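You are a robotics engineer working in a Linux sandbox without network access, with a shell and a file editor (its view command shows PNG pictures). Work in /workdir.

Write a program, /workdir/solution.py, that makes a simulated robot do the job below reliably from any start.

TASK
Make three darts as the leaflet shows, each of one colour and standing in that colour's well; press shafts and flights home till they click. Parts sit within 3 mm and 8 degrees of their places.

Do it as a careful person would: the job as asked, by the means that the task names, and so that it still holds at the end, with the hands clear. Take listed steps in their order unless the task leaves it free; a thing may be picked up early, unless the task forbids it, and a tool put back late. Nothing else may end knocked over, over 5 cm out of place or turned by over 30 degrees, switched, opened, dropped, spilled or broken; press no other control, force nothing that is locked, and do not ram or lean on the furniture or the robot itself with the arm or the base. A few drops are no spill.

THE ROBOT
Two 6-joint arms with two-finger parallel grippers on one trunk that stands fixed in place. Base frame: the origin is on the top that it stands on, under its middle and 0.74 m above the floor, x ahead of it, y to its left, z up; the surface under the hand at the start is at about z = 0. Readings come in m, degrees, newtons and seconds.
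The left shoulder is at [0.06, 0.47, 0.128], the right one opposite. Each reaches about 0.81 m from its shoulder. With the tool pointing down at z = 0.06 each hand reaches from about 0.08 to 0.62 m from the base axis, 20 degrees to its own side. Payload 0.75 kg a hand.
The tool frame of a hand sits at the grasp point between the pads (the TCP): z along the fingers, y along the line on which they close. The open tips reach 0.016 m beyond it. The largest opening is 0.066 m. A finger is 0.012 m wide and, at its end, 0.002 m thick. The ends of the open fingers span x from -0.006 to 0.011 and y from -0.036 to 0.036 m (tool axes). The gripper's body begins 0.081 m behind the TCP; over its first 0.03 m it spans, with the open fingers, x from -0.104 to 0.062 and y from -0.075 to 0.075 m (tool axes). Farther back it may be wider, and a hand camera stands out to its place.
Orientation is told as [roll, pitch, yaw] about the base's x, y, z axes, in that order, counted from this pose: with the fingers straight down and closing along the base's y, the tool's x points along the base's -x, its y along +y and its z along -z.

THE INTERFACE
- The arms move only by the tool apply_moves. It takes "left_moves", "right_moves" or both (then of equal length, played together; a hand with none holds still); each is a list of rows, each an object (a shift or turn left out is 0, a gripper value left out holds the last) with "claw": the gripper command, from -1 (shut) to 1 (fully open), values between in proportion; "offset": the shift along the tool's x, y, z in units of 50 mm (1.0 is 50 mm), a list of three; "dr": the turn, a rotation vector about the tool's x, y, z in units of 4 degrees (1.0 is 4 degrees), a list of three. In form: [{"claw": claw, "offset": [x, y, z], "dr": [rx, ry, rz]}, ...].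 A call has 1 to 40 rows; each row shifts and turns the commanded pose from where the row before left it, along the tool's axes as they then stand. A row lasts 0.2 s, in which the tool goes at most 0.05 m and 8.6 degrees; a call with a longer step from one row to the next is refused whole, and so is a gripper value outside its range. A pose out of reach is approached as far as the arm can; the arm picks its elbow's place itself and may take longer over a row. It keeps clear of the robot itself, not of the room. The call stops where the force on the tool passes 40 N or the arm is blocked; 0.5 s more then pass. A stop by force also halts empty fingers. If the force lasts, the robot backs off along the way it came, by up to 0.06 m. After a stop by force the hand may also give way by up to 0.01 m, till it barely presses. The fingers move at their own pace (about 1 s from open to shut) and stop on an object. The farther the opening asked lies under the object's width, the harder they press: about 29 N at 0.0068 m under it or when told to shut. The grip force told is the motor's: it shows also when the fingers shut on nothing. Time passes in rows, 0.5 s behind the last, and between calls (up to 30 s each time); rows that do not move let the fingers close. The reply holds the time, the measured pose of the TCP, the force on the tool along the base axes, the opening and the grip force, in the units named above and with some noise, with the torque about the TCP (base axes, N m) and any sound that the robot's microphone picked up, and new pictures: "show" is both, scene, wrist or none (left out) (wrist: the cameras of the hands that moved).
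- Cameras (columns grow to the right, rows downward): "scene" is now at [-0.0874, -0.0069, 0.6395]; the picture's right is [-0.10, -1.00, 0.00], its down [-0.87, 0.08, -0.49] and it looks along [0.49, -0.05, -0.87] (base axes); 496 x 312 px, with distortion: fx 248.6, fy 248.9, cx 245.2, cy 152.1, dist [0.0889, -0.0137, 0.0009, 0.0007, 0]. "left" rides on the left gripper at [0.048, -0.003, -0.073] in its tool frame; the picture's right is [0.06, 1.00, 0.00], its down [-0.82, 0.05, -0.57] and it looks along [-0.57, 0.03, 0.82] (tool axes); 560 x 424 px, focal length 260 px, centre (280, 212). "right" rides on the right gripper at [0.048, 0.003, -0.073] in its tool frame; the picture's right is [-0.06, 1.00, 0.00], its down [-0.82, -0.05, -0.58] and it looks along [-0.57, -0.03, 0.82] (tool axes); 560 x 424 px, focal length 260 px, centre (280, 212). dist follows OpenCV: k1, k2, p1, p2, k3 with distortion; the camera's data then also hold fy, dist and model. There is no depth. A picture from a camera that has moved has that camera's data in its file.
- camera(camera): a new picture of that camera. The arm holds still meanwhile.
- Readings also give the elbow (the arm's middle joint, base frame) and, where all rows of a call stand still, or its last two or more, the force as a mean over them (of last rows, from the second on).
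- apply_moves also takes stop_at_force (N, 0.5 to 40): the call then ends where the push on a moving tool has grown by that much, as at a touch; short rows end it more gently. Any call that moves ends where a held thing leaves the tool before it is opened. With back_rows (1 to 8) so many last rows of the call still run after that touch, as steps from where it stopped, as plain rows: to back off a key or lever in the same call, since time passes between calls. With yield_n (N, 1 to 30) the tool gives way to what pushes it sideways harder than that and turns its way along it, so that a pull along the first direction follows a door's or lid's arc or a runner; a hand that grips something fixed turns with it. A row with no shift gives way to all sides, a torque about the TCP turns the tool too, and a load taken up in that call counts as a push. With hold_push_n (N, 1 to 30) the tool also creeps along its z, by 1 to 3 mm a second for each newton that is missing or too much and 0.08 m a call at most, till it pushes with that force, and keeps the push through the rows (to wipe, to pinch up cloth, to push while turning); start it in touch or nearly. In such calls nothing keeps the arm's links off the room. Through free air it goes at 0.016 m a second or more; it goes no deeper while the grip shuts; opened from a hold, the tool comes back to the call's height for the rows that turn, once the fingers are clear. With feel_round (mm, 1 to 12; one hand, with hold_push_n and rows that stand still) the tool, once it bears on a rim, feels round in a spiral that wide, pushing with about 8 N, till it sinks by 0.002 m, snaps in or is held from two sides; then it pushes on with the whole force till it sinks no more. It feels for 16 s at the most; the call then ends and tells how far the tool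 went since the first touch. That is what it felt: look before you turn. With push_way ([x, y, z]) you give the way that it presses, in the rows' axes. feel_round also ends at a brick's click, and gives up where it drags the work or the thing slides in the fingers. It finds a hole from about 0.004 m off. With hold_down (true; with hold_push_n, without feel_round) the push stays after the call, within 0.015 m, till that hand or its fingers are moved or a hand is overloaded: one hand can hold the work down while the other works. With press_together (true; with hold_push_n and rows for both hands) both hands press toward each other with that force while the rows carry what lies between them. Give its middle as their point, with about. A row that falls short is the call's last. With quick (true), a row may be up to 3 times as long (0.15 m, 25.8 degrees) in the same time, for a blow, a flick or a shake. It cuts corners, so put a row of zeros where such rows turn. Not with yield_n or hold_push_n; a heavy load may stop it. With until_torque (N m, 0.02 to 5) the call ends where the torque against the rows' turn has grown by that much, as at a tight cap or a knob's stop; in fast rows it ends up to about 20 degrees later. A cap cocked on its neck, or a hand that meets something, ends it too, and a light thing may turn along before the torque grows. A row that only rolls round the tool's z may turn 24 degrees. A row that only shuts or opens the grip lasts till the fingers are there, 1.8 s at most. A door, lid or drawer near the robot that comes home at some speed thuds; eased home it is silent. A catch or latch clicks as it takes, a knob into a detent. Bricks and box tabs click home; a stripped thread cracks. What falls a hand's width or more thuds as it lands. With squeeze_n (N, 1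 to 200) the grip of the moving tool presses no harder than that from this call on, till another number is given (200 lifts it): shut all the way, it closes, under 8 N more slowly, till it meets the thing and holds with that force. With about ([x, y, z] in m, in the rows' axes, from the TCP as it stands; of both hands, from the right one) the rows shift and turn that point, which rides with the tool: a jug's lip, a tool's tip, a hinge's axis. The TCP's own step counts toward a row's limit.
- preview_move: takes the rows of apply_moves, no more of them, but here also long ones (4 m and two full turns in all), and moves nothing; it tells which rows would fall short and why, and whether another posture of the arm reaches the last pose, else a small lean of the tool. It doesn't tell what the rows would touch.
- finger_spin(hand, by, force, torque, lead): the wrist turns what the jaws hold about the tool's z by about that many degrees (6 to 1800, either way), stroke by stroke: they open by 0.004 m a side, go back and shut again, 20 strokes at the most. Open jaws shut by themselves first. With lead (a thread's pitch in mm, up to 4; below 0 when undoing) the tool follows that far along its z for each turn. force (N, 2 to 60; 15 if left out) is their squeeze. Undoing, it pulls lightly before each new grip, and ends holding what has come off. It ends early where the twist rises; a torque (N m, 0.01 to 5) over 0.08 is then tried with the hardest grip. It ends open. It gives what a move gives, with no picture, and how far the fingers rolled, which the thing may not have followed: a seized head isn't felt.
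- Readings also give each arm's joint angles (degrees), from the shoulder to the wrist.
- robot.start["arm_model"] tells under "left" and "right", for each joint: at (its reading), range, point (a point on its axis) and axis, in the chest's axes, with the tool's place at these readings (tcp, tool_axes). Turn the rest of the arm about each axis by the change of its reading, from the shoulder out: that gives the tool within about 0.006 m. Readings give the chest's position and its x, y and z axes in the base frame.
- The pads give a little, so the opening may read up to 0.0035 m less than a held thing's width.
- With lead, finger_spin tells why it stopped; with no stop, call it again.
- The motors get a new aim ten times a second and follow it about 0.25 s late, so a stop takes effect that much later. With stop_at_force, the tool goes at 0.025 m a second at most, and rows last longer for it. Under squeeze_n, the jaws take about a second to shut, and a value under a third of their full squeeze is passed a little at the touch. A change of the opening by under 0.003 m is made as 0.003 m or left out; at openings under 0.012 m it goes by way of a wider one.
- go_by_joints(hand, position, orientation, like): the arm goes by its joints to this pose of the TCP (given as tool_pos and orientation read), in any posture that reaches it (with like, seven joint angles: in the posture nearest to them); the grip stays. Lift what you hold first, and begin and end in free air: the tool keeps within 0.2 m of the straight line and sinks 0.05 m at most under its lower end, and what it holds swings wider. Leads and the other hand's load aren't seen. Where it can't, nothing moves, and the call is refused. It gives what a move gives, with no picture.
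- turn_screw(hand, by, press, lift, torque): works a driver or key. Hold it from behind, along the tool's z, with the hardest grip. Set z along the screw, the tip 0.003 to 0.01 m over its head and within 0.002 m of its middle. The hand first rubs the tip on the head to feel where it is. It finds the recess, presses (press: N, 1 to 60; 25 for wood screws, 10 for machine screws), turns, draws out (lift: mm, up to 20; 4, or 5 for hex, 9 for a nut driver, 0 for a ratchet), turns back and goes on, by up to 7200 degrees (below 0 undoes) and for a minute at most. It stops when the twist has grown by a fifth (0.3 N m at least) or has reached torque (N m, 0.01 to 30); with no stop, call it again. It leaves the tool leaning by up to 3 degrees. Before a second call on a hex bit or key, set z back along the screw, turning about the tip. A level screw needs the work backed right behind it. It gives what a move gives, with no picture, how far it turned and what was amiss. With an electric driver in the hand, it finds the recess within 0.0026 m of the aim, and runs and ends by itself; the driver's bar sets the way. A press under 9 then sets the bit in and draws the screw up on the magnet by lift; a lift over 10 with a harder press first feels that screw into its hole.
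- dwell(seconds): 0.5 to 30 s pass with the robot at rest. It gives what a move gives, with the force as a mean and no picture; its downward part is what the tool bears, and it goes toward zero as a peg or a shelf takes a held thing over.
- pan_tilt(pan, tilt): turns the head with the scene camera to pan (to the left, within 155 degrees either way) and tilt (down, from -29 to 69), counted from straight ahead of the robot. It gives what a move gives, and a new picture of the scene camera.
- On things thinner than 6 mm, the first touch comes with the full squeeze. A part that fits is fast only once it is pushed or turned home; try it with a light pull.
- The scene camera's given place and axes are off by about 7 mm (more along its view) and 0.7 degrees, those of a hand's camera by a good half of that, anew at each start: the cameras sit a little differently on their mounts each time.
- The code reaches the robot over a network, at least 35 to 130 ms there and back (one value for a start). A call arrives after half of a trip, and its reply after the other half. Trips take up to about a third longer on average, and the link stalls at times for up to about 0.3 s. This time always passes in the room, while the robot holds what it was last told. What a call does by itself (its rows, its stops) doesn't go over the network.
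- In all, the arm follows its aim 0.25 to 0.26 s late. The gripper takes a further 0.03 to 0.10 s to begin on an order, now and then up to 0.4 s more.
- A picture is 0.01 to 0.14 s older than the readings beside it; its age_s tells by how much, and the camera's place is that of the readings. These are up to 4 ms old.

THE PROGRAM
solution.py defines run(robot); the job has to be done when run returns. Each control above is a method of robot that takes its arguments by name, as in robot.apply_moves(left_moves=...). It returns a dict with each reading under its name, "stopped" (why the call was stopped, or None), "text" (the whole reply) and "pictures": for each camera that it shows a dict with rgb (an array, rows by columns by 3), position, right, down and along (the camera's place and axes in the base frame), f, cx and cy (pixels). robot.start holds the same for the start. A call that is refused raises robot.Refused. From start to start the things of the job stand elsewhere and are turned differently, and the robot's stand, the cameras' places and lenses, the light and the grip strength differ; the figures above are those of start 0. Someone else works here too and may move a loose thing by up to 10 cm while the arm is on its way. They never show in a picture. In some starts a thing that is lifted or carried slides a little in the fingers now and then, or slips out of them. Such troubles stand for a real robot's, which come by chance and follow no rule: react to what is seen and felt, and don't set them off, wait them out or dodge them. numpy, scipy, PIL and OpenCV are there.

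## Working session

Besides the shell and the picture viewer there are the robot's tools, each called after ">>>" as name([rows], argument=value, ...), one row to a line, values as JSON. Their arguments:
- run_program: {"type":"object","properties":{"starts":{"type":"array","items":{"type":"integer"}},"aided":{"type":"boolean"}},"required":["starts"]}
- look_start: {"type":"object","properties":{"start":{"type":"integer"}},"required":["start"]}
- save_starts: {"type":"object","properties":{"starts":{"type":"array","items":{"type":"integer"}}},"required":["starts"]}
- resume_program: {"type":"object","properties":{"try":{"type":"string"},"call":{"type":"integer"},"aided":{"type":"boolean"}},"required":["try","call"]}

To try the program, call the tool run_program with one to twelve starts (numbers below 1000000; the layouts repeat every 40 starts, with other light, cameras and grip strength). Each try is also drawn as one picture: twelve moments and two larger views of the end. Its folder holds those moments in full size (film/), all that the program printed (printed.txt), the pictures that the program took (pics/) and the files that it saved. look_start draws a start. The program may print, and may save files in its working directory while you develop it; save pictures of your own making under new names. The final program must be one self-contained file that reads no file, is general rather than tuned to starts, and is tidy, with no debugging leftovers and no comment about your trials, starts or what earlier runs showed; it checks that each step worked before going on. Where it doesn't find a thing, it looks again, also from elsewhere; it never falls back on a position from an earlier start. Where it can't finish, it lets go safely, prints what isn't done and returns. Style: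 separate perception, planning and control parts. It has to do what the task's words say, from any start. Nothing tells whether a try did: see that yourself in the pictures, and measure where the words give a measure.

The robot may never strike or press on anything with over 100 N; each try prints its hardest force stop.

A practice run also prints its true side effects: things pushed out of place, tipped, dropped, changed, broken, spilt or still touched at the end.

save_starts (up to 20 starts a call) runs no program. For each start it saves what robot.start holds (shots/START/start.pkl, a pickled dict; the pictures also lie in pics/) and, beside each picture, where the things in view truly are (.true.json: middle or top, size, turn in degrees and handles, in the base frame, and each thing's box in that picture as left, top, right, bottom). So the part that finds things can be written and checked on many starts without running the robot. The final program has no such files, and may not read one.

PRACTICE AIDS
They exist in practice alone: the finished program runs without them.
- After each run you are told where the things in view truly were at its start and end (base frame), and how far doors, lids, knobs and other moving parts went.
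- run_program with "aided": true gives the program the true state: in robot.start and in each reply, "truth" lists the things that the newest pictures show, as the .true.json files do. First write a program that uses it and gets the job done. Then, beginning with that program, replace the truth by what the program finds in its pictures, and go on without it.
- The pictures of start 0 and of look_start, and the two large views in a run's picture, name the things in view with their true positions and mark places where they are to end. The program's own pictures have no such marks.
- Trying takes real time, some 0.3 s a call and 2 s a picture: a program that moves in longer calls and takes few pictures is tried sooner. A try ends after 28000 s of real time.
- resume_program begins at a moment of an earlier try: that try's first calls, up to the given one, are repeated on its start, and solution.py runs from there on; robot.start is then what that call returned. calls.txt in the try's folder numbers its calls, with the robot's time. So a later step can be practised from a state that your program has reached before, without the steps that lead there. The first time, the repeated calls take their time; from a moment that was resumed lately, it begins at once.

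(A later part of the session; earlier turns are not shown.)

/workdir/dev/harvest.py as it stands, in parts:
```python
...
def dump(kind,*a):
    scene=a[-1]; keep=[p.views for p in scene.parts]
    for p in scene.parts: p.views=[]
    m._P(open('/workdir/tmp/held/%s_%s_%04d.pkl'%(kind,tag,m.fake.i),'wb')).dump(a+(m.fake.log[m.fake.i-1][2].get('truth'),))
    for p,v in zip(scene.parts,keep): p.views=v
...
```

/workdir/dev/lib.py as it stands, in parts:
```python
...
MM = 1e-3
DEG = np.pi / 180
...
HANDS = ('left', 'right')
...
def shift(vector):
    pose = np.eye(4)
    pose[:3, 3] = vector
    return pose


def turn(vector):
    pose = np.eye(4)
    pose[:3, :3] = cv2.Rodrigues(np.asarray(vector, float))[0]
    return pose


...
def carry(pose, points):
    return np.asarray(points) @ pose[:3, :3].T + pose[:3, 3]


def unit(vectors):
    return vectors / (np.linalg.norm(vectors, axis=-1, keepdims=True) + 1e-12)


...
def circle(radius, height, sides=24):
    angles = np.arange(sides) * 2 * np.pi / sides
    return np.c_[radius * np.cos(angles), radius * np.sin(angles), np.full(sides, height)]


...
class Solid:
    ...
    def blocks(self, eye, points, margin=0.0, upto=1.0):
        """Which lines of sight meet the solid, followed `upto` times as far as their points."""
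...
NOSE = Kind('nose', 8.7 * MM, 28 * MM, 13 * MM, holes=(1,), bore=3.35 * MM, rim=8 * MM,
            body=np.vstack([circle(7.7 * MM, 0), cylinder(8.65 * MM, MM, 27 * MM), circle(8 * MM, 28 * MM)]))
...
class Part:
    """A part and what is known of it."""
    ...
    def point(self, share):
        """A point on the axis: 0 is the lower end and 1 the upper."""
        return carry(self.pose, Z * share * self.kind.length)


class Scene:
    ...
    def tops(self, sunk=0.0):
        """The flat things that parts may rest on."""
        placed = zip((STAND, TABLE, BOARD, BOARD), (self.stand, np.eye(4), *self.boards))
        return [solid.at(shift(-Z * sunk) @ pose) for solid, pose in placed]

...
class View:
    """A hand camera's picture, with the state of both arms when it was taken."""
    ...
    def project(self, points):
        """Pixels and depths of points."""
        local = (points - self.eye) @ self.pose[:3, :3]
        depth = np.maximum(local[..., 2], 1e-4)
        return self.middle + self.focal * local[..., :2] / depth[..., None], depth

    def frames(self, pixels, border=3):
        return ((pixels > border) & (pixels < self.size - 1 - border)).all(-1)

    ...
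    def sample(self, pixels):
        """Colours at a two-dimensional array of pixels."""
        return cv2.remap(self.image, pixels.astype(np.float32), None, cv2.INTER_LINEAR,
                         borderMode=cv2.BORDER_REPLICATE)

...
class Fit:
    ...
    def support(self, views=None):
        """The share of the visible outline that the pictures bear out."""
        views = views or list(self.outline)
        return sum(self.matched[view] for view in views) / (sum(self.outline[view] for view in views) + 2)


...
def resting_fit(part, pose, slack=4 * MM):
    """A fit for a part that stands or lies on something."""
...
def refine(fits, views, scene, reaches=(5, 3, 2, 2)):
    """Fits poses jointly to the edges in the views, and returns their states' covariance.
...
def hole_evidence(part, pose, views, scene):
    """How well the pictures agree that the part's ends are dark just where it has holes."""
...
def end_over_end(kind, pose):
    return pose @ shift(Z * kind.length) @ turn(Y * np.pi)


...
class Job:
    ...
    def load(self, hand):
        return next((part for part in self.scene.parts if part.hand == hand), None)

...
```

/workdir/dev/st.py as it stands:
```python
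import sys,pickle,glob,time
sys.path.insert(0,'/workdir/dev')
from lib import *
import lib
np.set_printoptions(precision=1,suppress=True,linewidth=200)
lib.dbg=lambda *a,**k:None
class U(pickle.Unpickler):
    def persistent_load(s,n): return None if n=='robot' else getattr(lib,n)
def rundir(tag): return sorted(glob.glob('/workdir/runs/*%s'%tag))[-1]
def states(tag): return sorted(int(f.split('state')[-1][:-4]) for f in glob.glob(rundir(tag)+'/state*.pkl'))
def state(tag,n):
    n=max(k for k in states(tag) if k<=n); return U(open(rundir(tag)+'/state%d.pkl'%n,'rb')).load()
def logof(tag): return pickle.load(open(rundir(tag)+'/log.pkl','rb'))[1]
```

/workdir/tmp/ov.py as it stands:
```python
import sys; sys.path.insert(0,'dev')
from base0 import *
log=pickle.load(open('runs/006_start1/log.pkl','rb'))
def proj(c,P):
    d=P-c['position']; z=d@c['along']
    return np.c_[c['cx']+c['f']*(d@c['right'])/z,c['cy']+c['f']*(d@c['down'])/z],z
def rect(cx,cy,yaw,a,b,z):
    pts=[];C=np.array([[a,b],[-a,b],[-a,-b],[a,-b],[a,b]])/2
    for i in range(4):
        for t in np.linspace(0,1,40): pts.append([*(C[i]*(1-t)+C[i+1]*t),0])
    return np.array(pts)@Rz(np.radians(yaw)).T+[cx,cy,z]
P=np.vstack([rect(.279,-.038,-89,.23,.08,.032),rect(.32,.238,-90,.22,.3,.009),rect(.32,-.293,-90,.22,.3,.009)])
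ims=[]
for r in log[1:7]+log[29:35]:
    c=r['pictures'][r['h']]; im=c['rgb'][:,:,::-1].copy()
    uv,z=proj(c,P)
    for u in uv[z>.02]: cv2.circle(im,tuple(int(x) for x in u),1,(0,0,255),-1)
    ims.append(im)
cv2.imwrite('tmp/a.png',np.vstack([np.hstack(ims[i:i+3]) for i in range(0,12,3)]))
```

>>> run_program(starts=[3,9,10,11,12,13], aided=true)

```text
start 3: the program ran to its end; ended at 1033 s after 753 calls; force stops 0; side effects: none; picture: runs/031_start3/film.png
truly, at the start (base frame, m): dart stand middle [0.289, -0.007, 0.016], turned -96.0 degrees; red dart nose middle [0.177, 0.062, 0.014], turned -142.0 degrees; blue dart nose middle [0.207, 0.328, 0.023], turned 43.0 degrees; green dart nose middle [0.169, 0.249, 0.009], turned 81.0 degrees; red dart shaft middle [0.396, 0.187, 0.071], turned -90.0 degrees; red dart flight middle [0.183, -0.34, 0.012], turned 35.0 degrees; blue dart shaft middle [0.397, 0.317, 0.071], turned -90.0 degrees; blue dart flight middle [0.346, -0.24, 0.023], turned 47.0 degrees; green dart shaft middle [0.397, 0.252, 0.071], turned -90.0 degrees; green dart flight middle [0.412, 0.029, 0.014], turned -71.0 degrees; shaft board middle [0.336, 0.253, 0.017], turned -90.0 degrees; dart leaflet middle [0.582, -0.014, 0.133], turned -90.0 degrees; flight board middle [0.335, -0.279, 0.011], turned -90.0 degrees
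truly, at the end (base frame, m): dart stand middle [0.289, -0.007, 0.016], turned -96.0 degrees; red dart nose middle [0.298, 0.067, 0.036], turned -147.0 degrees; brass collar middle [0.289, -0.007, 0.056], turned -119.0 degrees; blue dart nose middle [0.289, -0.007, 0.036], turned 42.0 degrees; green dart nose middle [0.281, -0.082, 0.036], turned -168.0 degrees; brass collar middle [0.281, -0.082, 0.056], turned 114.0 degrees; red dart shaft middle [0.298, 0.067, 0.096], turned -34.0 degrees; red dart flight middle [0.301, 0.07, 0.166], turned 140.0 degrees; blue dart shaft middle [0.289, -0.007, 0.096], turned -15.0 degrees; blue dart flight middle [0.29, -0.003, 0.166], turned 165.0 degrees; green dart shaft middle [0.281, -0.082, 0.096], turned -120.0 degrees; green dart flight middle [0.281, -0.078, 0.166], turned 175.0 degrees; flight board middle [0.335, -0.279, 0.011], turned -90.0 degrees; shaft board middle [0.336, 0.253, 0.017], turned -90.0 degrees; dart leaflet middle [0.582, -0.014, 0.133], turned -90.0 degrees
Setback with the blue dart: the blue nose is not where it was.
Setback with the blue dart: the blue flight is not seen where it should be.
Setback with the blue dart: the blue flight is not seen where it should be.
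All three darts are made.

start 9: the program ran to its end; ended at 777 s after 540 calls; force stops 0; side effects: none; picture: runs/031_start9/film.png
truly, at the start (base frame, m): dart stand middle [0.275, -0.041, 0.016], turned -89.0 degrees; red dart nose middle [0.386, -0.016, 0.014], turned -137.0 degrees; brass collar middle [0.347, -0.482, 0.006], turned 123.0 degrees; blue dart nose middle [0.256, 0.382, 0.014], turned 119.0 degrees; brass collar middle [0.487, -0.271, 0.007], turned 100.0 degrees; green dart nose middle [0.164, -0.025, 0.014], turned 80.0 degrees; brass collar middle [0.341, -0.217, 0.015], turned 101.0 degrees; red dart shaft middle [0.38, 0.173, 0.071], turned -90.0 degrees; red dart flight middle [0.312, -0.26, 0.023], turned -104.0 degrees; blue dart shaft middle [0.38, 0.303, 0.071], turned -90.0 degrees; blue dart flight middle [0.395, -0.076, 0.014], turned 119.0 degrees; green dart shaft middle [0.38, 0.238, 0.071], turned -90.0 degrees; green dart flight middle [0.284, -0.425, 0.007], turned -56.0 degrees; shaft board middle [0.32, 0.238, 0.017], turned -90.0 degrees; flight board middle [0.32, -0.293, 0.011], turned -90.0 degrees; dart leaflet middle [0.566, -0.028, 0.133], turned -90.0 degrees
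truly, at the end (base frame, m): dart stand middle [0.275, -0.041, 0.016], turned -89.0 degrees; brass collar middle [0.274, -0.041, 0.056], turned -121.0 degrees; blue dart nose middle [0.275, -0.041, 0.036], turned -76.0 degrees; green dart nose middle [0.276, -0.116, 0.036], turned 80.0 degrees; brass collar middle [0.276, -0.116, 0.056], turned 116.0 degrees; red dart shaft middle [0.274, 0.035, 0.096], turned -166.0 degrees; red dart flight middle [0.276, 0.038, 0.166], turned 148.0 degrees; blue dart shaft middle [0.275, -0.041, 0.096], turned -72.0 degrees; blue dart flight middle [0.271, -0.038, 0.166], turned -128.0 degrees; green dart shaft middle [0.276, -0.116, 0.096], turned -150.0 degrees; green dart flight middle [0.28, -0.116, 0.166], turned 88.0 degrees; flight board middle [0.319, -0.293, 0.011], turned -90.0 degrees; shaft board middle [0.319, 0.239, 0.017], turned -90.0 degrees; dart leaflet middle [0.566, -0.028, 0.133], turned -90.0 degrees
Setback with the green dart: the green flight is not where it was.
All three darts are made.

start 10: the program ran to its end; ended at 763 s after 528 calls; force stops 1, the hardest at 41 N; side effects: none; picture: runs/031_start10/film.png
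truly, at the start (base frame, m): dart stand middle [0.28, -0.041, 0.016], turned -88.0 degrees; red dart nose middle [0.448, 0.319, 0.023], turned 153.0 degrees; brass collar middle [0.419, -0.494, 0.006], turned -126.0 degrees; blue dart nose middle [0.201, -0.063, 0.014], turned 55.0 degrees; brass collar middle [0.459, -0.431, 0.006], turned -69.0 degrees; green dart nose middle [0.335, 0.376, 0.014], turned 179.0 degrees; brass collar middle [0.388, -0.449, 0.006], turned 163.0 degrees; red dart shaft middle [0.38, 0.173, 0.071], turned -90.0 degrees; red dart flight middle [0.372, -0.14, 0.014], turned 147.0 degrees; blue dart shaft middle [0.38, 0.303, 0.071], turned -90.0 degrees; blue dart flight middle [0.194, -0.295, 0.023], turned -29.0 degrees; green dart shaft middle [0.38, 0.238, 0.071], turned -90.0 degrees; green dart flight middle [0.211, -0.386, 0.023], turned -149.0 degrees; shaft board middle [0.32, 0.238, 0.017], turned -90.0 degrees; dart leaflet middle [0.566, -0.028, 0.133], turned -90.0 degrees; flight board middle [0.32, -0.293, 0.011], turned -90.0 degrees
truly, at the end (base frame, m): dart stand middle [0.28, -0.041, 0.016], turned -88.0 degrees; red dart nose middle [0.278, 0.034, 0.036], turned 123.0 degrees; brass collar middle [0.278, 0.033, 0.056], turned 41.0 degrees; blue dart nose middle [0.28, -0.041, 0.036], turned 58.0 degrees; brass collar middle [0.282, -0.116, 0.056], turned -12.0 degrees; green dart nose middle [0.283, -0.116, 0.036], turned -136.0 degrees; brass collar middle [0.28, -0.042, 0.056], turned -108.0 degrees; red dart shaft middle [0.278, 0.034, 0.096], turned -30.0 degrees; red dart flight middle [0.275, 0.03, 0.166], turned -43.0 degrees; blue dart shaft middle [0.28, -0.041, 0.096], turned 165.0 degrees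; blue dart flight middle [0.279, -0.037, 0.166], turned -167.0 degrees; green dart shaft middle [0.283, -0.116, 0.096], turned -15.0 degrees; green dart flight middle [0.286, -0.113, 0.166], turned 126.0 degrees; flight board middle [0.32, -0.293, 0.011], turned -90.0 degrees; shaft board middle [0.319, 0.238, 0.017], turned -90.0 degrees; dart leaflet middle [0.566, -0.028, 0.133], turned -90.0 degrees
Setback with the blue dart: a move was stopped: stopped in row 6 (right hand): the force on the tool passed its limit at 41 N (the readings are from after the stop); the commanded pose is now the measured one.
Setback with the red dart: the red flight is not where it was.
All three darts are made.

start 11: the program ran to its end; ended at 1760 s after 1327 calls; force stops 0; side effects: none; picture: runs/031_start11/film.png
truly, at the start (base frame, m): dart stand middle [0.253, -0.026, 0.016], turned -95.0 degrees; red dart nose middle [0.398, 0.051, 0.014], turned 85.0 degrees; blue dart nose middle [0.296, 0.113, 0.009], turned -178.0 degrees; brass collar middle [0.437, -0.359, 0.015], turned 103.0 degrees; green dart nose middle [0.195, 0.214, 0.023], turned 79.0 degrees; brass collar middle [0.296, -0.388, 0.015], turned -129.0 degrees; red dart shaft middle [0.38, 0.182, 0.071], turned -89.0 degrees; red dart flight middle [0.472, -0.313, 0.023], turned -79.0 degrees; blue dart shaft middle [0.377, 0.312, 0.071], turned -89.0 degrees; blue dart flight middle [0.159, -0.115, 0.014], turned 15.0 degrees; green dart shaft middle [0.379, 0.247, 0.071], turned -89.0 degrees; green dart flight middle [0.179, -0.38, 0.011], turned -169.0 degrees; dart leaflet middle [0.571, -0.015, 0.133], turned -89.0 degrees; shaft board middle [0.319, 0.246, 0.017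], turned -89.0 degrees; flight board middle [0.331, -0.285, 0.011], turned -89.0 degrees
truly, at the end (base frame, m): dart stand middle [0.253, -0.026, 0.016], turned -95.0 degrees; red dart nose middle [0.261, 0.049, 0.036], turned 83.0 degrees; brass collar middle [0.186, -0.195, 0.015], turned 132.0 degrees; blue dart nose middle [0.254, -0.026, 0.036], turned -14.0 degrees; brass collar middle [0.246, -0.1, 0.056], turned 150.0 degrees; green dart nose middle [0.246, -0.1, 0.036], turned -102.0 degrees; brass collar middle [0.261, 0.049, 0.056], turned 50.0 degrees; red dart shaft middle [0.261, 0.049, 0.096], turned 14.0 degrees; red dart flight middle [0.262, 0.053, 0.166], turned 163.0 degrees; blue dart shaft middle [0.142, 0.051, 0.003], turned 120.0 degrees; blue dart flight middle [0.159, -0.115, 0.014], turned 15.0 degrees; green dart shaft middle [0.246, -0.1, 0.096], turned -151.0 degrees; green dart flight middle [0.244, -0.096, 0.166], turned -150.0 degrees; flight board middle [0.33, -0.286, 0.011], turned -89.0 degrees; shaft board middle [0.318, 0.247, 0.017], turned -89.0 degrees; dart leaflet middle [0.571, -0.015, 0.133], turned -89.0 degrees
Setback with the blue dart: the blue shaft does not go in.
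Setback with the blue dart: the blue shaft has slid to the edge of the pads.
Setback with the blue dart: no hand can take the blue shaft to its place.
Setback with the blue dart: no hand can take the blue shaft to its place.
Setback with the blue dart: no hand can take the blue shaft to its place.
Setback with the blue dart: no hand can take the blue shaft to its place.
Setback with the blue dart: no hand can take the blue shaft to its place.
Setback with the blue dart: no hand can take the blue shaft to its place.
Setback with the blue dart: no hand can take the blue shaft to its place.
Setback with the blue dart: no hand can take the blue shaft to its place.
Setback with the blue dart: no hand can take the blue shaft to its place.
Setback with the blue dart: no hand can take the blue shaft to its place.
Not done: the blue dart still needs its shaft.

start 12: the program ran to its end; ended at 1201 s after 884 calls; force stops 0; side effects: none; picture: runs/031_start12/film.png
truly, at the start (base frame, m): dart stand middle [0.265, -0.019, 0.016], turned -91.0 degrees; red dart nose middle [0.329, 0.44, 0.014], turned -145.0 degrees; blue dart nose middle [0.489, 0.31, 0.009], turned -76.0 degrees; brass collar middle [0.358, 0.026, 0.006], turned 115.0 degrees; green dart nose middle [0.35, -0.019, 0.014], turned -31.0 degrees; red dart shaft middle [0.38, 0.173, 0.071], turned -90.0 degrees; red dart flight middle [0.244, -0.291, 0.023], turned 49.0 degrees; blue dart shaft middle [0.38, 0.303, 0.071], turned -90.0 degrees; blue dart flight middle [0.363, -0.327, 0.023], turned 14.0 degrees; green dart shaft middle [0.38, 0.238, 0.071], turned -90.0 degrees; green dart flight middle [0.196, -0.43, 0.014], turned -96.0 degrees; shaft board middle [0.32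, 0.238, 0.017], turned -90.0 degrees; flight board middle [0.32, -0.293, 0.011], turned -90.0 degrees; dart leaflet middle [0.566, -0.028, 0.133], turned -90.0 degrees
truly, at the end (base frame, m): dart stand middle [0.265, -0.019, 0.016], turned -91.0 degrees; red dart nose middle [0.267, 0.056, 0.036], turned -145.0 degrees; brass collar middle [0.266, -0.02, 0.056], turned -15.0 degrees; blue dart nose middle [0.266, -0.02, 0.036], turned 54.0 degrees; brass collar middle [0.264, -0.095, 0.056], turned 146.0 degrees; green dart nose middle [0.264, -0.095, 0.036], turned -32.0 degrees; brass collar middle [0.267, 0.056, 0.056], turned -81.0 degrees; red dart shaft middle [0.267, 0.056, 0.096], turned 15.0 degrees; red dart flight middle [0.27, 0.059, 0.166], turned 130.0 degrees; blue dart shaft middle [0.266, -0.02, 0.096], turned -92.0 degrees; blue dart flight middle [0.269, -0.016, 0.166], turned 137.0 degrees; green dart shaft middle [0.264, -0.095, 0.096], turned -14.0 degrees; green dart flight middle [0.196, -0.43, 0.014], turned -96.0 degrees; flight board middle [0.32, -0.293, 0.011], turned -90.0 degrees; shaft board middle [0.319, 0.238, 0.017], turned -90.0 degrees; dart leaflet middle [0.566, -0.028, 0.133], turned -90.0 degrees
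Setback with the green dart: no hand can take the green flight to its place.
Setback with the green dart: no hand can take the green flight to its place.
Setback with the green dart: no hand can take the green flight to its place.
Setback with the green dart: no hand can take the green flight to its place.
Setback with the green dart: no hand can take the green flight to its place.
Setback with the green dart: no hand can take the green flight to its place.
Setback with the green dart: no hand can take the green flight to its place.
Setback with the green dart: no hand can take the green flight to its place.
Setback with the green dart: no hand can take the green flight to its place.
Setback with the green dart: no hand can take the green flight to its place.
Setback with the green dart: no hand can take the green flight to its place.
Setback with the green dart: no hand can take the green flight to its place.
Not done: the green dart still needs its flight.

start 13: the program ran to its end; ended at 746 s after 502 calls; force stops 0; side effects: none; picture: runs/031_start13/film.png
truly, at the start (base frame, m): dart stand middle [0.273, -0.019, 0.016], turned -88.0 degrees; red dart nose middle [0.4, 0.134, 0.023], turned 15.0 degrees; brass collar middle [0.365, -0.507, 0.006], turned -14.0 degrees; blue dart nose middle [0.366, 0.338, 0.023], turned -161.0 degrees; brass collar middle [0.201, -0.251, 0.015], turned -142.0 degrees; green dart nose middle [0.384, 0.017, 0.014], turned 139.0 degrees; brass collar middle [0.193, -0.308, 0.015], turned -152.0 degrees; red dart shaft middle [0.392, 0.169, 0.071], turned -91.0 degrees; red dart flight middle [0.413, -0.118, 0.014], turned 35.0 degrees; blue dart shaft middle [0.394, 0.299, 0.071], turned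 -91.0 degrees; blue dart flight middle [0.421, -0.197, 0.023], turned 65.0 degrees; green dart shaft middle [0.393, 0.234, 0.071], turned -91.0 degrees; green dart flight middle [0.383, -0.4, 0.023], turned 133.0 degrees; shaft board middle [0.333, 0.235, 0.017], turned -91.0 degrees; flight board middle [0.325, -0.296, 0.011], turned -91.0 degrees; dart leaflet middle [0.575, -0.035, 0.133], turned -91.0 degrees
truly, at the end (base frame, m): dart stand middle [0.273, -0.019, 0.016], turned -88.0 degrees; red dart nose middle [0.271, 0.056, 0.036], turned 59.0 degrees; brass collar middle [0.276, -0.094, 0.056], turned 76.0 degrees; blue dart nose middle [0.273, -0.019, 0.036], turned -158.0 degrees; brass collar middle [0.273, -0.019, 0.056], turned 117.0 degrees; green dart nose middle [0.276, -0.093, 0.036], turned 142.0 degrees; brass collar middle [0.27, 0.056, 0.056], turned -30.0 degrees; red dart shaft middle [0.271, 0.056, 0.096], turned 165.0 degrees; red dart flight middle [0.274, 0.06, 0.166], turned 136.0 degrees; blue dart shaft middle [0.273, -0.019, 0.096], turned 136.0 degrees; blue dart flight middle [0.278, -0.02, 0.166], turned 74.0 degrees; green dart shaft middle [0.276, -0.093, 0.096], turned -12.0 degrees; green dart flight middle [0.279, -0.09, 0.166], turned 137.0 degrees; flight board middle [0.325, -0.296, 0.011], turned -91.0 degrees; shaft board middle [0.332, 0.236, 0.017], turned -91.0 degrees; dart leaflet middle [0.575, -0.035, 0.133], turned -91.0 degrees
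All three darts are made.
```

```bash
cd /workdir; cat dev/k.sh; grep -h -E "JAM|EASED" runs/031_start*/trace.txt | sed 's/^[0-9 .]*//' | sort | uniq -c; grep -n "blue shaft by" runs/031_start11/trace.txt; awk '/blue shaft by/{f=1} f{print} /slid to the edge/{exit}' runs/031_start11/trace.txt | grep -v -E "settle|support|held (first|best)|saved" | cut -c1-170 | head -100
```

```text
#!/bin/bash
# key lines of a run's trace between two call numbers; optional extra regex
d=$(ls -d /workdir/runs/*${1} | tail -1)
awk -v a=${2:-0} -v b=${3:-99999} '$1+0>=a && $1+0<=b' $d/trace.txt | grep -E " by |DETOUR|SETBACK|JAM|NOCLICK|search|inspect|review|Traceback|Error|cpu ${4:+|$4}" | cut -c1-${W:-150}
      1 EASED blue flight
      1 EASED blue nose
      2 EASED green flight
      2 EASED green nose
      2 EASED red flight
      1 EASED red nose
      2 JAM blue flight
      1 JAM blue nose
      4 JAM blue shaft
      4 JAM brass collar
175: 206 287.1 blue shaft by left cost 0.4 tilt 12.00
393: 368 481.6 blue shaft by left cost 6.0 tilt 64.00
 206 287.1 blue shaft by left cost 0.4 tilt 12.00
 207 287.1   travel left 1 [-30.7  -7.6 111.2   6.8  65.7 -28.8] 22.00
 210 291.6   reach True moved 0.6 turned 0.5 [-1.   0.9 47.8]
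 214 297.2   reach True moved 0.6 turned 0.0 [0.6 0.9 0.2] | err [-0.7  0.9 -1. ] t0
 215 298.2   grip 4.70 33.20 purchase 23.19
 217 299.4   travel left 2 [-68.4  28.6  57.1  -1.5  82.2  12. ] 22.00
 219 302.8   travel right 1 [ 37.6  48.8  57.5  62.  100.  134.6] 22.00
 221 305.1    purchase 23.31
 221 305.1   line up [-0.9 -1.4 34.5] lean 2.5 sd [0.2 1.3] | err [-0.1  2.2  1.1] t1 | err [ 0.9  1.6 -0.4] t180 REL [-1.   0.6  1.5]
 227 315.3   line up [-1.9  1.   2.8] lean 1.2 sd [0.2 0.5] | err [-0.   2.5  0.4] t2 | err [ 1.7  2.4 -0.3] t180 REL [-1.8  0.1  0.8]
 233 325.2   line up [-3.8  0.   2.2] lean 0.1 sd [0.2 0.2] | err [ 0.3  2.6 -1. ] t0 | err [4.4 2.  0.9] t180 REL [-4.2  0.6 -1.9]
 239 335.0   line up [-0.   0.7  5. ] lean 0.1 sd [0.1 0.2] | err [ 0.4  2.2 -0.2] t0 | err [4.5 2.1 1. ] t180 REL [-4.   0.1 -1.2]
 239 335.0    in [-0.   0.7  5. ] [4.1, -9.8, 2.3] 33.30 None
 240 336.8    in [ 1.   0.2 -1.8] [4.5, -11.1, 7.1] 33.90 None
 240 336.8    in [ 1.   0.2 -1.8] [4.5, -11.1, 7.1] 33.90 None
 241 337.6    in [ 0.8  0.5 -1.8] [4.5, -12.1, 5.5] 33.10 None
 242 338.4    in [ 1.2  0.1 -1.9] [3.5, -8.0, 4.7] 32.70 None
 243 339.1    in [ 1.   0.1 -1.8] [2.7, -6.0, 3.9] 32.80 None
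 244 339.9    in [ 0.2  1.1 -1.5] [0.5, 1.3, 2.3] 32.40 None
 245 340.7    in [-0.3  1.9 -1.8] [-2.9, 9.1, 0.7] 33.10 None
 246 341.4    in [-0.6  1.5 -2. ] [0.4, 0.8, 8.1] 32.60 None
 246 341.4    in [-0.6  1.5 -2. ] [0.4, 0.8, 8.1] 32.60 None
 247 342.2    in [-0.3  0.5 -2.3] [-3.1, 9.2, 9.3] 33.40 None
 248 343.0    in [-0.2  0.1 -2.4] [-0.8, 5.6, 14.0] 33.20 None
 250 344.6   entered? [-0.1  0.  -2.1] | err [ 0.4  3.  -0.6] t1 | err [5.6 2.9 1.5] t179 REL [-5.2  0.1 -2.1]
 250 344.6    in [-0.1  0.  -2.1] [-0.4, -1.0, 0.6] 33.10 None
 250 344.6    in [-0.1  0.  -2.1] [-0.4, -1.0, 0.6] 33.10 None
 251 345.5    in [ 0.7 -0.6 -2.3] [4.4, -10.1, 8.5] 33.00 None
 252 346.3    in [ 0.6 -0.5 -2.3] [2.5, -5.3, 8.8] 33.20 None
 253 347.1    in [ 0.5  0.  -2.2] [0.9, -2.3, 10.1] 32.20 None
 254 347.9    in [ 0.4  0.2 -2.3] [4.4, -8.2, 15.4] 33.50 None
 256 349.5   entered? [-0.3  0.4 -1.6] | err [-0.5  3.8  0.5] t0 | err [6.3 3.6 2.2] t179 REL [-6.8  0.2 -1.7]
 256 349.5    in [-0.3  0.4 -1.6] [-1.9, 3.8, -0.9] 33.60 None
 256 349.5   JAM blue shaft
 259 351.4   travel right 1 [ 22. -10.  94.   0.  92.   0.] 22.00
 261 356.2   travel left 1 [-67.7  29.9  55.1  -1.4  83.5  12.7] 22.00
 263 357.0   travel right 1 [ 37.6  43.6  69.8  72.1  84.8 128.5] 22.00
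 265 363.9    purchase 23.00
 265 363.9   line up [-0.9  1.  32.4] lean 0.2 sd [0.2 0.3] | err [-0.5  3.7  1. ] t0 | err [7.  3.4 2.7] t180 REL [-7.5  0.3 -1.7]
 272 376.0   line up [ 0.4 -1.1  2.5] lean 0.1 sd [0.1 0.2] | err [0.2 3.2 1. ] t0 | err [6.9 3.7 2.6] t180 REL [-6.7 -0.5 -1.6]
 279 387.6   line up [-0.7  0.6  3. ] lean 0.0 sd [0.1 0.2] | err [-0.2  3.9  0.5] t0 | err [6.6 3.6 2.6] t180 REL [-6.7  0.3 -2. ]
 279 387.6    in [-0.7  0.6  3. ] [2.5, -7.0, -1.5] 32.90 None
 280 389.1    in [-0.1 -0.1 -1.5] [5.3, -13.6, 3.2] 33.00 None
 280 389.1    in [-0.1 -0.1 -1.5] [5.3, -13.6, 3.2] 33.00 None
 281 389.9    in [-0.  -0.2 -1.5] [5.0, -12.3, 3.4] 33.40 None
 282 390.7    in [-0.1 -0.2 -1.4] [5.4, -13.2, 2.8] 32.10 None
 283 391.4    in [-0.5  0.5 -1.5] [-2.0, 3.0, -4.0] 32.90 None
 284 392.4    in [-1.   2.  -0.1] [-3.6, 9.8, -1.9] 33.00 None
 285 393.2    in [-0.8  1.7 -1.6] [-3.2, 10.5, -2.4] 32.90 None
 286 393.9    in [ 0.7 -0.5 -2.1] [2.0, -4.2, 9.0] 32.70 None
 286 393.9    in [ 0.7 -0.5 -2.1] [2.0, -4.2, 9.0] 32.70 None
 288 395.5   entered? [-0.1  1.1 -0.8] | err [-0.2  3.8  1.8] t1 | err [7.1 3.9 2.7] t180 REL [-7.4 -0.1 -0.9]
 288 395.5    in [-0.1  1.1 -0.8] [-1.6, 4.5, -4.4] 33.30 None
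 288 395.5   JAM blue shaft
 291 397.3   travel right 1 [ 22. -10.  94.   0.  92.   0.] 22.00
 293 402.5   travel left 1 [-67.5  29.7  55.5  -1.5  82.8  12.8] 22.00
 295 403.3   travel right 1 [ 33.6  39.3  72.5  56.7  98.5 136. ] 22.00
 297 409.4    purchase 23.19
 297 409.4   line up [ 1.6  3.3 27.9] lean 0.2 sd [0.2 0.4] | err [0.2 2.8 0.3] t0 | err [6.4 1.4 2.4] t180 REL [-6.2  1.4 -2.1]
 302 417.9   line up [-0.4  0.   5.4] lean 0.0 sd [0.1 0.2] | err [-0.1  3.6  0.8] t0 | err [5.9 1.9 2.4] t180 REL [-6.   1.7 -1.6]
 302 417.9    in [-0.4  0.   5.4] [4.5, -9.7, 3.4] 33.20 None
 303 419.5    in [-0.1 -0.9 -1.7] [3.8, -9.1, 4.1] 32.80 None
 304 420.6    in [ 0.9 -2.8 -1.8] [4.8, -10.1, 6.9] 33.20 None
 305 421.5    in [ 1.2 -3.5 -1.9] [3.0, -9.0, 8.9] 32.80 None
 305 421.5    in [ 1.2 -3.5 -1.9] [3.0, -9.0, 8.9] 32.80 None
 306 422.3    in [ 0.2 -2.5 -2.1] [3.2, -6.2, 6.5] 32.60 None
 307 423.1    in [-1.2  0.9 -2. ] [-3.0, 6.5, 0.3] 33.10 None
 308 423.8    in [-1.2  1.7 -2.2] [-2.9, 5.9, 3.6] 33.30 None
 309 424.6    in [ 0.   0.7 -2.1] [1.3, -3.0, 11.0] 32.30 None
 310 425.4    in [-0.1  1.  -2.2] [-2.8, 5.7, 6.7] 32.40 None
 311 426.2    in [-0.1  1.  -2.2] [-1.3, 2.7, 10.2] 33.50 None
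 311 426.2    in [-0.1  1.  -2.2] [-1.3, 2.7, 10.2] 33.50 None
 312 427.0    in [ 1.2 -1.2 -2.5] [2.5, -6.5, 16.2] 33.20 None
 314 428.5   entered? [ 2.2 -1.7 -1.8] | err [ 0.   2.7 -0.5] t1 | err [5.7 1.9 1.3] t177 REL [-5.7  0.8 -1.8]
 314 428.5    in [ 2.2 -1.7 -1.8] [0.9, -4.0, 1.8] 32.50 None
 314 428.5    in [ 2.2 -1.7 -1.8] [0.9, -4.0, 1.8] 32.50 None
 315 429.4    in [ 1.1 -0.6 -1.7] [-1.2, 3.5, 1.7] 33.10 None
 316 430.2    in [ 0.4  0.7 -1.8] [-1.9, 6.7, 0.8] 32.90 None
 317 431.0    in [ 0.2  0.9 -1.9] [-3.0, 8.6, 3.8] 32.80 None
 318 431.7    in [ 1.4  0.2 -2.3] [2.7, -4.2, 14.0] 32.60 None
 320 433.3   entered? [ 2.4 -0.9 -1.8] | err [ 0.7  2.5 -0.8] t0 | err [5.5 1.5 1. ] t177 REL [-4.8  1.  -1.8]
 320 433.3    in [ 2.4 -0.9 -1.8] [3.3, -6.9, 4.1] 32.70 None
 320 433.3    in [ 2.4 -0.9 -1.8] [3.3, -6.9, 4.1] 32.70 None
 321 434.2    in [ 1.2  0.2 -1.9] [-2.1, 4.7, -0.1] 33.30 None
 322 434.9    in [ 1.3 -0.1 -2.1] [3.3, -9.9, 10.7] 32.90 None
 323 435.7    in [ 0.6  0.9 -2.2] [-2.8, 4.4, 6.1] 33.40 None
 324 436.5    in [ 0.6  0.3 -2.3] [3.2, -7.3, 16.2] 33.10 None
 326 438.0   entered? [ 2.1 -1.1 -1.6] | err [ 0.2  2.6 -0.8] t1 | err [5.3 1.3 0.8] t177 REL [-5.   1.3 -1.6]
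 326 438.0    in [ 2.1 -1.1 -1.6] [2.1, -7.0, 3.2] 33.20 None
 326 438.0   JAM blue shaft
 329 439.9   travel left 1 [-67.9  30.8  53.7  -1.6  84.2  12.4] 22.00
 331 440.8   travel right 1 [ 33.4  32.4  88.   68.2  80.7 128.2] 22.00
 333 443.2    purchase 23.31
 333 443.2   line up [-0.4 -0.  30. ] lean 0.3 sd [0.2 0.4] | err [ 0.   2.2 -0.5] t1 | err [5.8 0.5 1.5] t180 REL [-5.8  1.7 -2. ]
 338 451.6   line up [-0.2 -0.4  5.4] lean 0.4 sd [0.1 0.3] | err [-0.3  2.9  0.1] t1 | err [5.5 1.  1.7] t180 REL [-5.8  1.9 -1.6]
 338 451.6    in [-0.2 -0.4  5.4] [3.8, -9.6, 3.1] 33.00 None
 339 453.1    in [ 0.9 -1.3 -1.4] [4.3, -8.9, 3.5] 32.90 None
 340 454.1    in [ 1.3 -1.7 -1.7] [4.1, -7.0, 4.8] 32.60 None
 341 455.1    in [ 1.8 -2.8 -1.8] [4.5, -9.3, 8.5] 33.00 None
 341 455.1    in [ 1.8 -2.8 -1.8] [4.5, -9.3, 8.5] 33.00 None
```

```bash
cd /workdir; grep -E "blue nose" runs/031_start11/trace.txt | head -8 | cut -c1-200; awk '$1+0>=88 && $1+0<=135' runs/031_start11/trace.txt | grep -v -E "settle|support|held (first|best)|saved| in \[" | cut -c1-170 | head -30; cat dev/ov.py; cat dev/tile.py
```

```text
  91 121.2   inspect blue nose [-0.  1. -0.] | err [ 0.1  0.7 -0.4] t90
  91 121.2 blue nose by left cost 2.6 tilt 64.00
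 105 148.6     support blue nose 0.74 [42, 32] [-0.4  0.  -0.1] [ 0.  -0.1  0.1]
 111 159.1     support blue nose 0.82 [41, 32, 26, 21] [-0.5 -0.   0. ] [ 0.2  0.3 -0. ]
 115 163.6   JAM blue nose
 122 169.0     support blue nose 0.85 [42, 20] [ 0.2  0.  -0.8] [ 0.2  0.  -0.4]
 131 184.3     support blue nose 0.82 [42, 20, 26, 14] [-0.   0.1 -0.6] [ 0.3  0.2 -0.5]
 134 188.8     support blue nose 0.88 [41, 21, 26, 14, 26, 14] [-0.5  0.2 -0.3] [ 0.3  0.5 -0.6]
  88 113.6   placed green nose green  | err [1.2 0.5 0.1] t0 | err [1.3 1.6 1. ] t0 REL [-0.1 -1.  -0.9]
  89 113.6   travel left 2 [-39.5  -4.2 136.4 -43.9  29.2  81.2] 22.00
  91 121.2   inspect blue nose [-0.  1. -0.] | err [ 0.1  0.7 -0.4] t90
  91 121.2 blue nose by left cost 2.6 tilt 64.00
  92 121.2   travel left 3 [ -49.8    2.9  125.8  -22.6   27.3 -115.9] 22.00
  95 130.2   reach True moved 0.4 turned 0.3 [ 1.8  0.1 45.8]
  98 134.0   reach True moved 0.8 turned 0.1 [-1.2  0.8  0.4] | err [ 0.1  1.2 -1.2] t90
  99 135.2   grip 15.20 33.40 purchase 10.19
 101 136.6   travel left 2 [-49.   52.9  54.2 -59.3  98.1 119.2] 22.00
 103 145.5   travel right 1 [  34.1    8.1  132.6   92.9   56.3 -143.8] 22.00
 105 148.6    purchase 8.25
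 105 148.6   line up [-1.9 -2.1 31.5] lean 1.9 sd [0.1 0.2] | err [ 1.4  0.6 -1. ] t178 | err [ 2.   1.3 -0.4] t0 REL [-0.6 -0.7 -0.5]
 111 159.1   line up [-0.8 -0.   3.8] lean 0.3 sd [0.1 0.2] | err [ 0.9  1.3 -0.6] t179 | err [ 1.8  1.4 -0.5] t0 REL [-0.8 -0.1 -0.1]
 115 163.6   JAM blue nose
 118 165.3   travel left 1 [-49.   52.2  54.7 -58.3  97.3 119.4] 22.00
 120 166.3   travel right 1 [  25.6   16.9  108.8   52.8   69.8 -127.9] 22.00
 122 169.0    purchase 6.25
 122 169.0   line up [-3.7  0.6 29.4] lean 1.3 sd [0.1 0.4] | err [ 0.8  1.1 -1.2] t179 | err [ 2.2  1.6 -0.6] t0 REL [-1.5 -0.5 -0.6]
 131 184.3   line up [1.1 0.2 5.4] lean 0.4 sd [0.1 0.3] | err [ 1.   1.6 -1.3] t179 | err [ 2.   1.4 -0.7] t0 REL [-1.   0.2 -0.6]
 134 188.8   line up [0.1 0.6 5. ] lean 0.4 sd [0.1 0.2] | err [ 0.5  0.7 -1.7] t179 | err [ 1.5  1.2 -0.8] t0 REL [-1.  -0.5 -1. ]
# usage: ov.py run R S cols call:hand ...  crops centred on the carrying hand's fingertips (carrier = h2 or own)
import sys,pickle,glob,cv2,numpy as np
sys.path.insert(0,'/workdir/dev')
from lib import *
d=sorted(glob.glob('/workdir/runs/*%s'%sys.argv[1]))[-1]; R=int(sys.argv[2]); S=int(sys.argv[3]); cols=int(sys.argv[4])
start,log=pickle.load(open(d+'/log.pkl','rb')); T=[]
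import types
class U(pickle.Unpickler):
    def persistent_load(s,n): return None if n=='robot' else globals()[n]
job=U(open(sorted(glob.glob(d+'/state*.pkl'))[0],'rb')).load()[0]
H={'l':'left','r':'right'}
for a in sys.argv[5:]:
    n,h,c=a.split(':'); v=View(log[int(n)-1][2],H[h],job.arms,job.rig.gains[H[h]]); im=log[int(n)-1][2]['pictures'][H[h]]['rgb'][...,::-1]
    p=carry(v.tools[H[c]],Z*TIP) if c in H else np.array(c.split(','),float)*MM
    c=v.project(p)[0]
    M=np.array([[S,0,(R-c[0])*S],[0,S,(R-c[1])*S]],float); t=cv2.warpAffine(np.ascontiguousarray(im),M,(2*R*S,2*R*S),flags=cv2.INTER_CUBIC)
    cv2.putText(t,'%s %s'%(n,h),(2,14),0,0.5,(0,255,255),1); T.append(t)
T+=[T[0]*0]*(-len(T)%cols); cv2.imwrite('/workdir/tmp/a.png',np.vstack([np.hstack(T[i:i+cols]) for i in range(0,len(T),cols)]))
# tile.py tag cols call ... : the debug tiles of those calls -> tmp/a.png
import sys,glob,re,cv2,numpy as np
d=sorted(glob.glob('/workdir/runs/*%s'%sys.argv[1]))[-1]; cols=int(sys.argv[2]); want=set(map(int,sys.argv[3:]))
T=[]
for k in range(len(glob.glob(d+'/tiles*.png'))):
    im=cv2.imread(d+'/tiles%d.png'%k); T+=[im[y:y+220,x:x+220] for y in range(0,len(im),220) for x in range(0,1760,220)]
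calls=list(map(int,open(d+'/tiles.txt').read().split()))
T=[t for t,c in zip(T,calls) if c in want]; T+=[T[0]*0]*(-len(T)%cols)
cv2.imwrite('/workdir/tmp/a.png',np.vstack([np.hstack(T[i:i+cols]) for i in range(0,len(T),cols)]))
```

```bash
cd /workdir/dev && cat > ../tmp/m.py <<'EOF'
from st import *
tag='031_start11'
job=state(tag,88)[0]; L=logof(tag)
p=[q for q in job.scene.parts if str(q)=='blue nose'][0]
print(p.pose[:3,2], p.point(0.5)/MM, [t for t in L[90][2]['truth'] if 'blue dart nose' in t['name']])
V=p.views+[View(L[n-1][2],'left',job.arms,job.rig.gains['left']) for n in (91,95,98)]
T=[]
for v in V:
    for pose in (p.pose,):
        f=resting_fit(p,pose); refine([f],[v],job.scene); g=resting_fit(p,end_over_end(NOSE,pose)); refine([g],[v],job.scene)
        print(v.eye/MM, 'ev %.2f %.2f'%(hole_evidence(p,f.pose(),[v],job.scene),hole_evidence(p,g.pose(),[v],job.scene)), 'matched %.1f %.1f sup %.2f %.2f'%(f.matched[v],g.matched[v],f.support(),g.support()))
    c=v.project(p.point(.5))[0]; R,S=36,4
    M=np.array([[S,0,(R-c[0])*S],[0,S,(R-c[1])*S]],float); t=cv2.warpAffine(v.image[...,::-1].copy(),M,(2*R*S,2*R*S),flags=cv2.INTER_CUBIC)
    q=M@np.r_[v.project(f.pose()[:3,3]+f.pose()[:3,2]*0.028)[0],1]; cv2.circle(t,tuple(q.astype(int)),2,(0,255,255),-1)
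    T.append(t)
T+=[T[0]*0]*(-len(T)%4); cv2.imwrite('/workdir/tmp/a.png',np.vstack([np.hstack(T[i:i+4]) for i in range(0,len(T),4)]))
EOF
./py ../tmp/m.py
```

```text
[-0.  1. -0.] [296.  113.6   8.7] [{'name': 'blue dart nose', 'centre': [0.296, 0.113, 0.009], 'size': [0.018, 0.018, 0.028], 'yaw': -178.0, 'tilt': 90, 'foot_top_z': [-0.003, 0.021]}]
[438.1 314.4 232.8] ev 0.11 -0.13 matched 35.5 26.2 sup 0.72 0.86
[434.4 309.8 298.8] ev 0.19 -0.23 matched 31.5 24.1 sup 0.70 0.83
[301.1 255.2 314.6] ev 0.33 -0.32 matched 26.7 21.9 sup 0.74 0.85
[235.4 332.1 296.2] ev 0.51 -0.05 matched 24.2 18.6 sup 0.65 0.81
[363.4 365.6 306.3] ev 0.25 -0.25 matched 24.6 18.8 sup 0.70 0.86
[265.5 276.  100.2] ev 0.00 0.00 matched 38.9 29.2 sup 0.66 0.92
[277.4 137.2 143.6] ev 0.00 0.00 matched 51.6 49.5 sup 0.93 0.89
[284.4 115.5 103.8] ev 0.00 0.00 matched 61.0 60.9 sup 0.97 0.97
```

View /workdir/tmp/a.png

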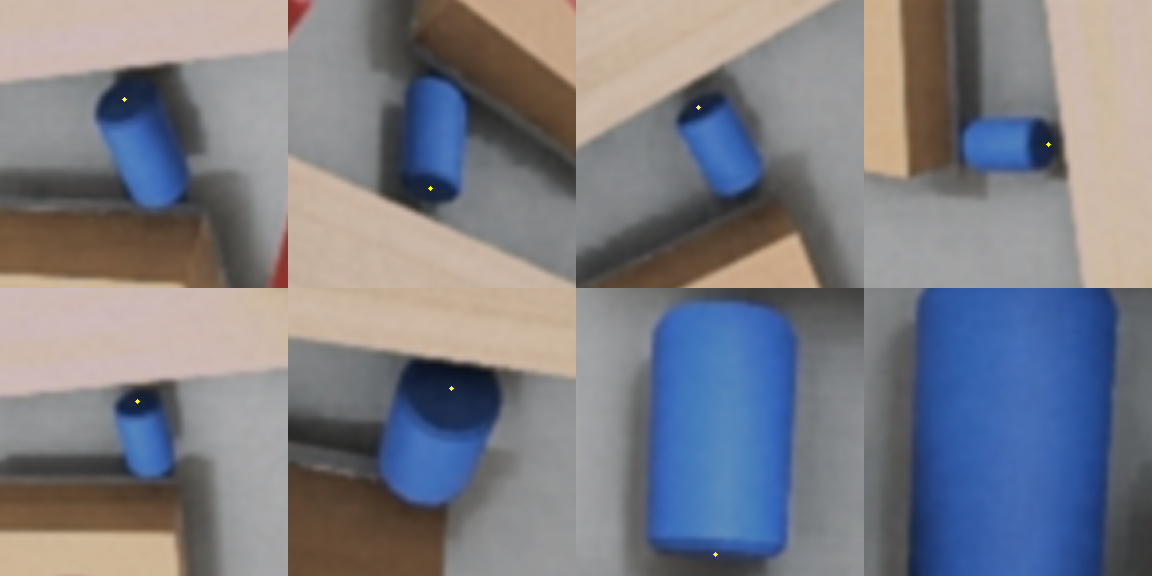

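```bash
cd /workdir/dev && cat > hole_data.py <<'EOF'
from st import *
import os
out=[]
for d in sorted(glob.glob('/workdir/runs/0[23]*_start*')):
    tag=os.path.basename(d)
    if not os.path.exists(d+'/log.pkl') or not states(tag) or int(tag[:3])<26: continue
    try: L=logof(tag); S=states(tag); job=state(tag,S[0])[0]
    except Exception as e: print(tag,'skip',e); continue
    for p in job.scene.parts:
        if p.kind is not NOSE or p.pose is None: continue
        first=None
        for n,(name,k,r) in enumerate(L[:330]):
            if name!='apply_moves' or not r.get('pictures') or not r.get('truth'): continue
            t=[t for t in r['truth'] if t['name']==p.colour+' dart nose']
            if not t: continue
            t=t[0]; c=np.array(t['centre'])
            for h in r['pictures']:
                if h not in HANDS: continue
                v=View(r,h,job.arms,job.rig.gains[h])
                if any(np.linalg.norm(carry(v.tools[g],Z*0.01)-c)<0.02 and v.openings[g]<0.018 for g in HANDS): continue
                if t['tilt']==90: pose=shift(c)@turn(Z*(t['yaw']+90)*DEG)@turn(Y*90*DEG)@shift(-Z*0.014)
                elif t['tilt']<3: pose=shift(c-Z*0.014)
                elif t['tilt']>177: pose=shift(c+Z*0.014)@turn(Y*np.pi)
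                else: continue
                if c[2]>0.03 and any('shaft' in u['name'] and np.linalg.norm(np.array(u['centre'])[:2]-c[:2])<0.01 for u in r['truth']): continue
                if not v.frames(v.project(c)[0],15): continue
                if t['tilt']==90 or n%3==0 or np.linalg.norm(v.eye-c)<0.2:
                    q=Part(NOSE,p.colour,pose); sc=copy.copy(job.scene); sc.parts=[]
                    f=resting_fit(q,pose); refine([f],[v],sc)
                    if f.support()>0.5: out.append((tag,n,t['tilt'],v,q,f.pose(),sc))
    print(tag,len(out))
import io
class P(pickle.Pickler):
    def persistent_id(s,o):
        if isinstance(o,Kind): return o.name.upper()
P(open('/workdir/tmp/holes.pkl','wb')).dump(out)
EOF
./py hole_data.py 2>&1 | tail -8; ls -la ../tmp/holes.pkl
```

```text
028_start7 627
028_start8 659
031_start10 686
031_start11 722
031_start12 745
031_start13 757
031_start3 796
031_start9 822
-rw-r--r-- 1 agent agent 625618615 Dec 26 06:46 ../tmp/holes.pkl
```

```bash
cd /workdir/dev && cat > ../tmp/m.py <<'EOF'
from st import *
D=U(open('/workdir/tmp/holes.pkl','rb')).load()
out=[]
for tag,n,tilt,v,q,pose,sc in D:
    hiders=sc.fixtures+sc.tops(sunk=MM)+v.hands
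    for end in (0,1):
        face=pose@shift(Z*end*0.028); sight=v.eye-face[:3,3]
        facing=(2*end-1)*face[:3,2]@unit(sight); size=v.focal*NOSE.radius*facing/np.linalg.norm(sight)
        if size<2: continue
        g=np.linspace(-11,11,45)*MM; G=np.stack([*np.meshgrid(g,g),np.zeros((45,45))],-1)
        W=carry(face,G.reshape(-1,3)); px=v.project(W)[0]
        hid=np.any([s.blocks(v.eye,W) for s in hiders],axis=0)|~v.frames(px)
        out.append(dict(tag=tag,n=n,tilt=tilt,end=end,size=size,facing=facing,colour=q.colour,img=v.sample(px.reshape(45,45,2)),hid=hid.reshape(45,45)))
pickle.dump(out,open('/workdir/tmp/faces.pkl','wb')); print(len(out))
T=[]
for end in (0,1):
    S=sorted([o for o in out if o['end']==end and o['tilt']==90 and not o['hid'][22,22]],key=lambda o:-o['size']); print(end,len(S))
    S=[S[int(i)] for i in np.linspace(0,len(S)-1,48)]
    for o in S:
        t=cv2.resize(np.clip(o['img'][...,::-1]*1.5,0,255).astype(np.uint8),(90,90)); cv2.putText(t,'%.1f'%o['size'],(1,10),0,0.35,(0,255,255),1); T.append(t)
cv2.imwrite('/workdir/tmp/a.png',np.vstack([np.hstack(T[i:i+16]) for i in range(0,len(T),16)]))
EOF
./py ../tmp/m.py; rm ../tmp/holes.pkl
```

```text
631
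0 30
1 51
```

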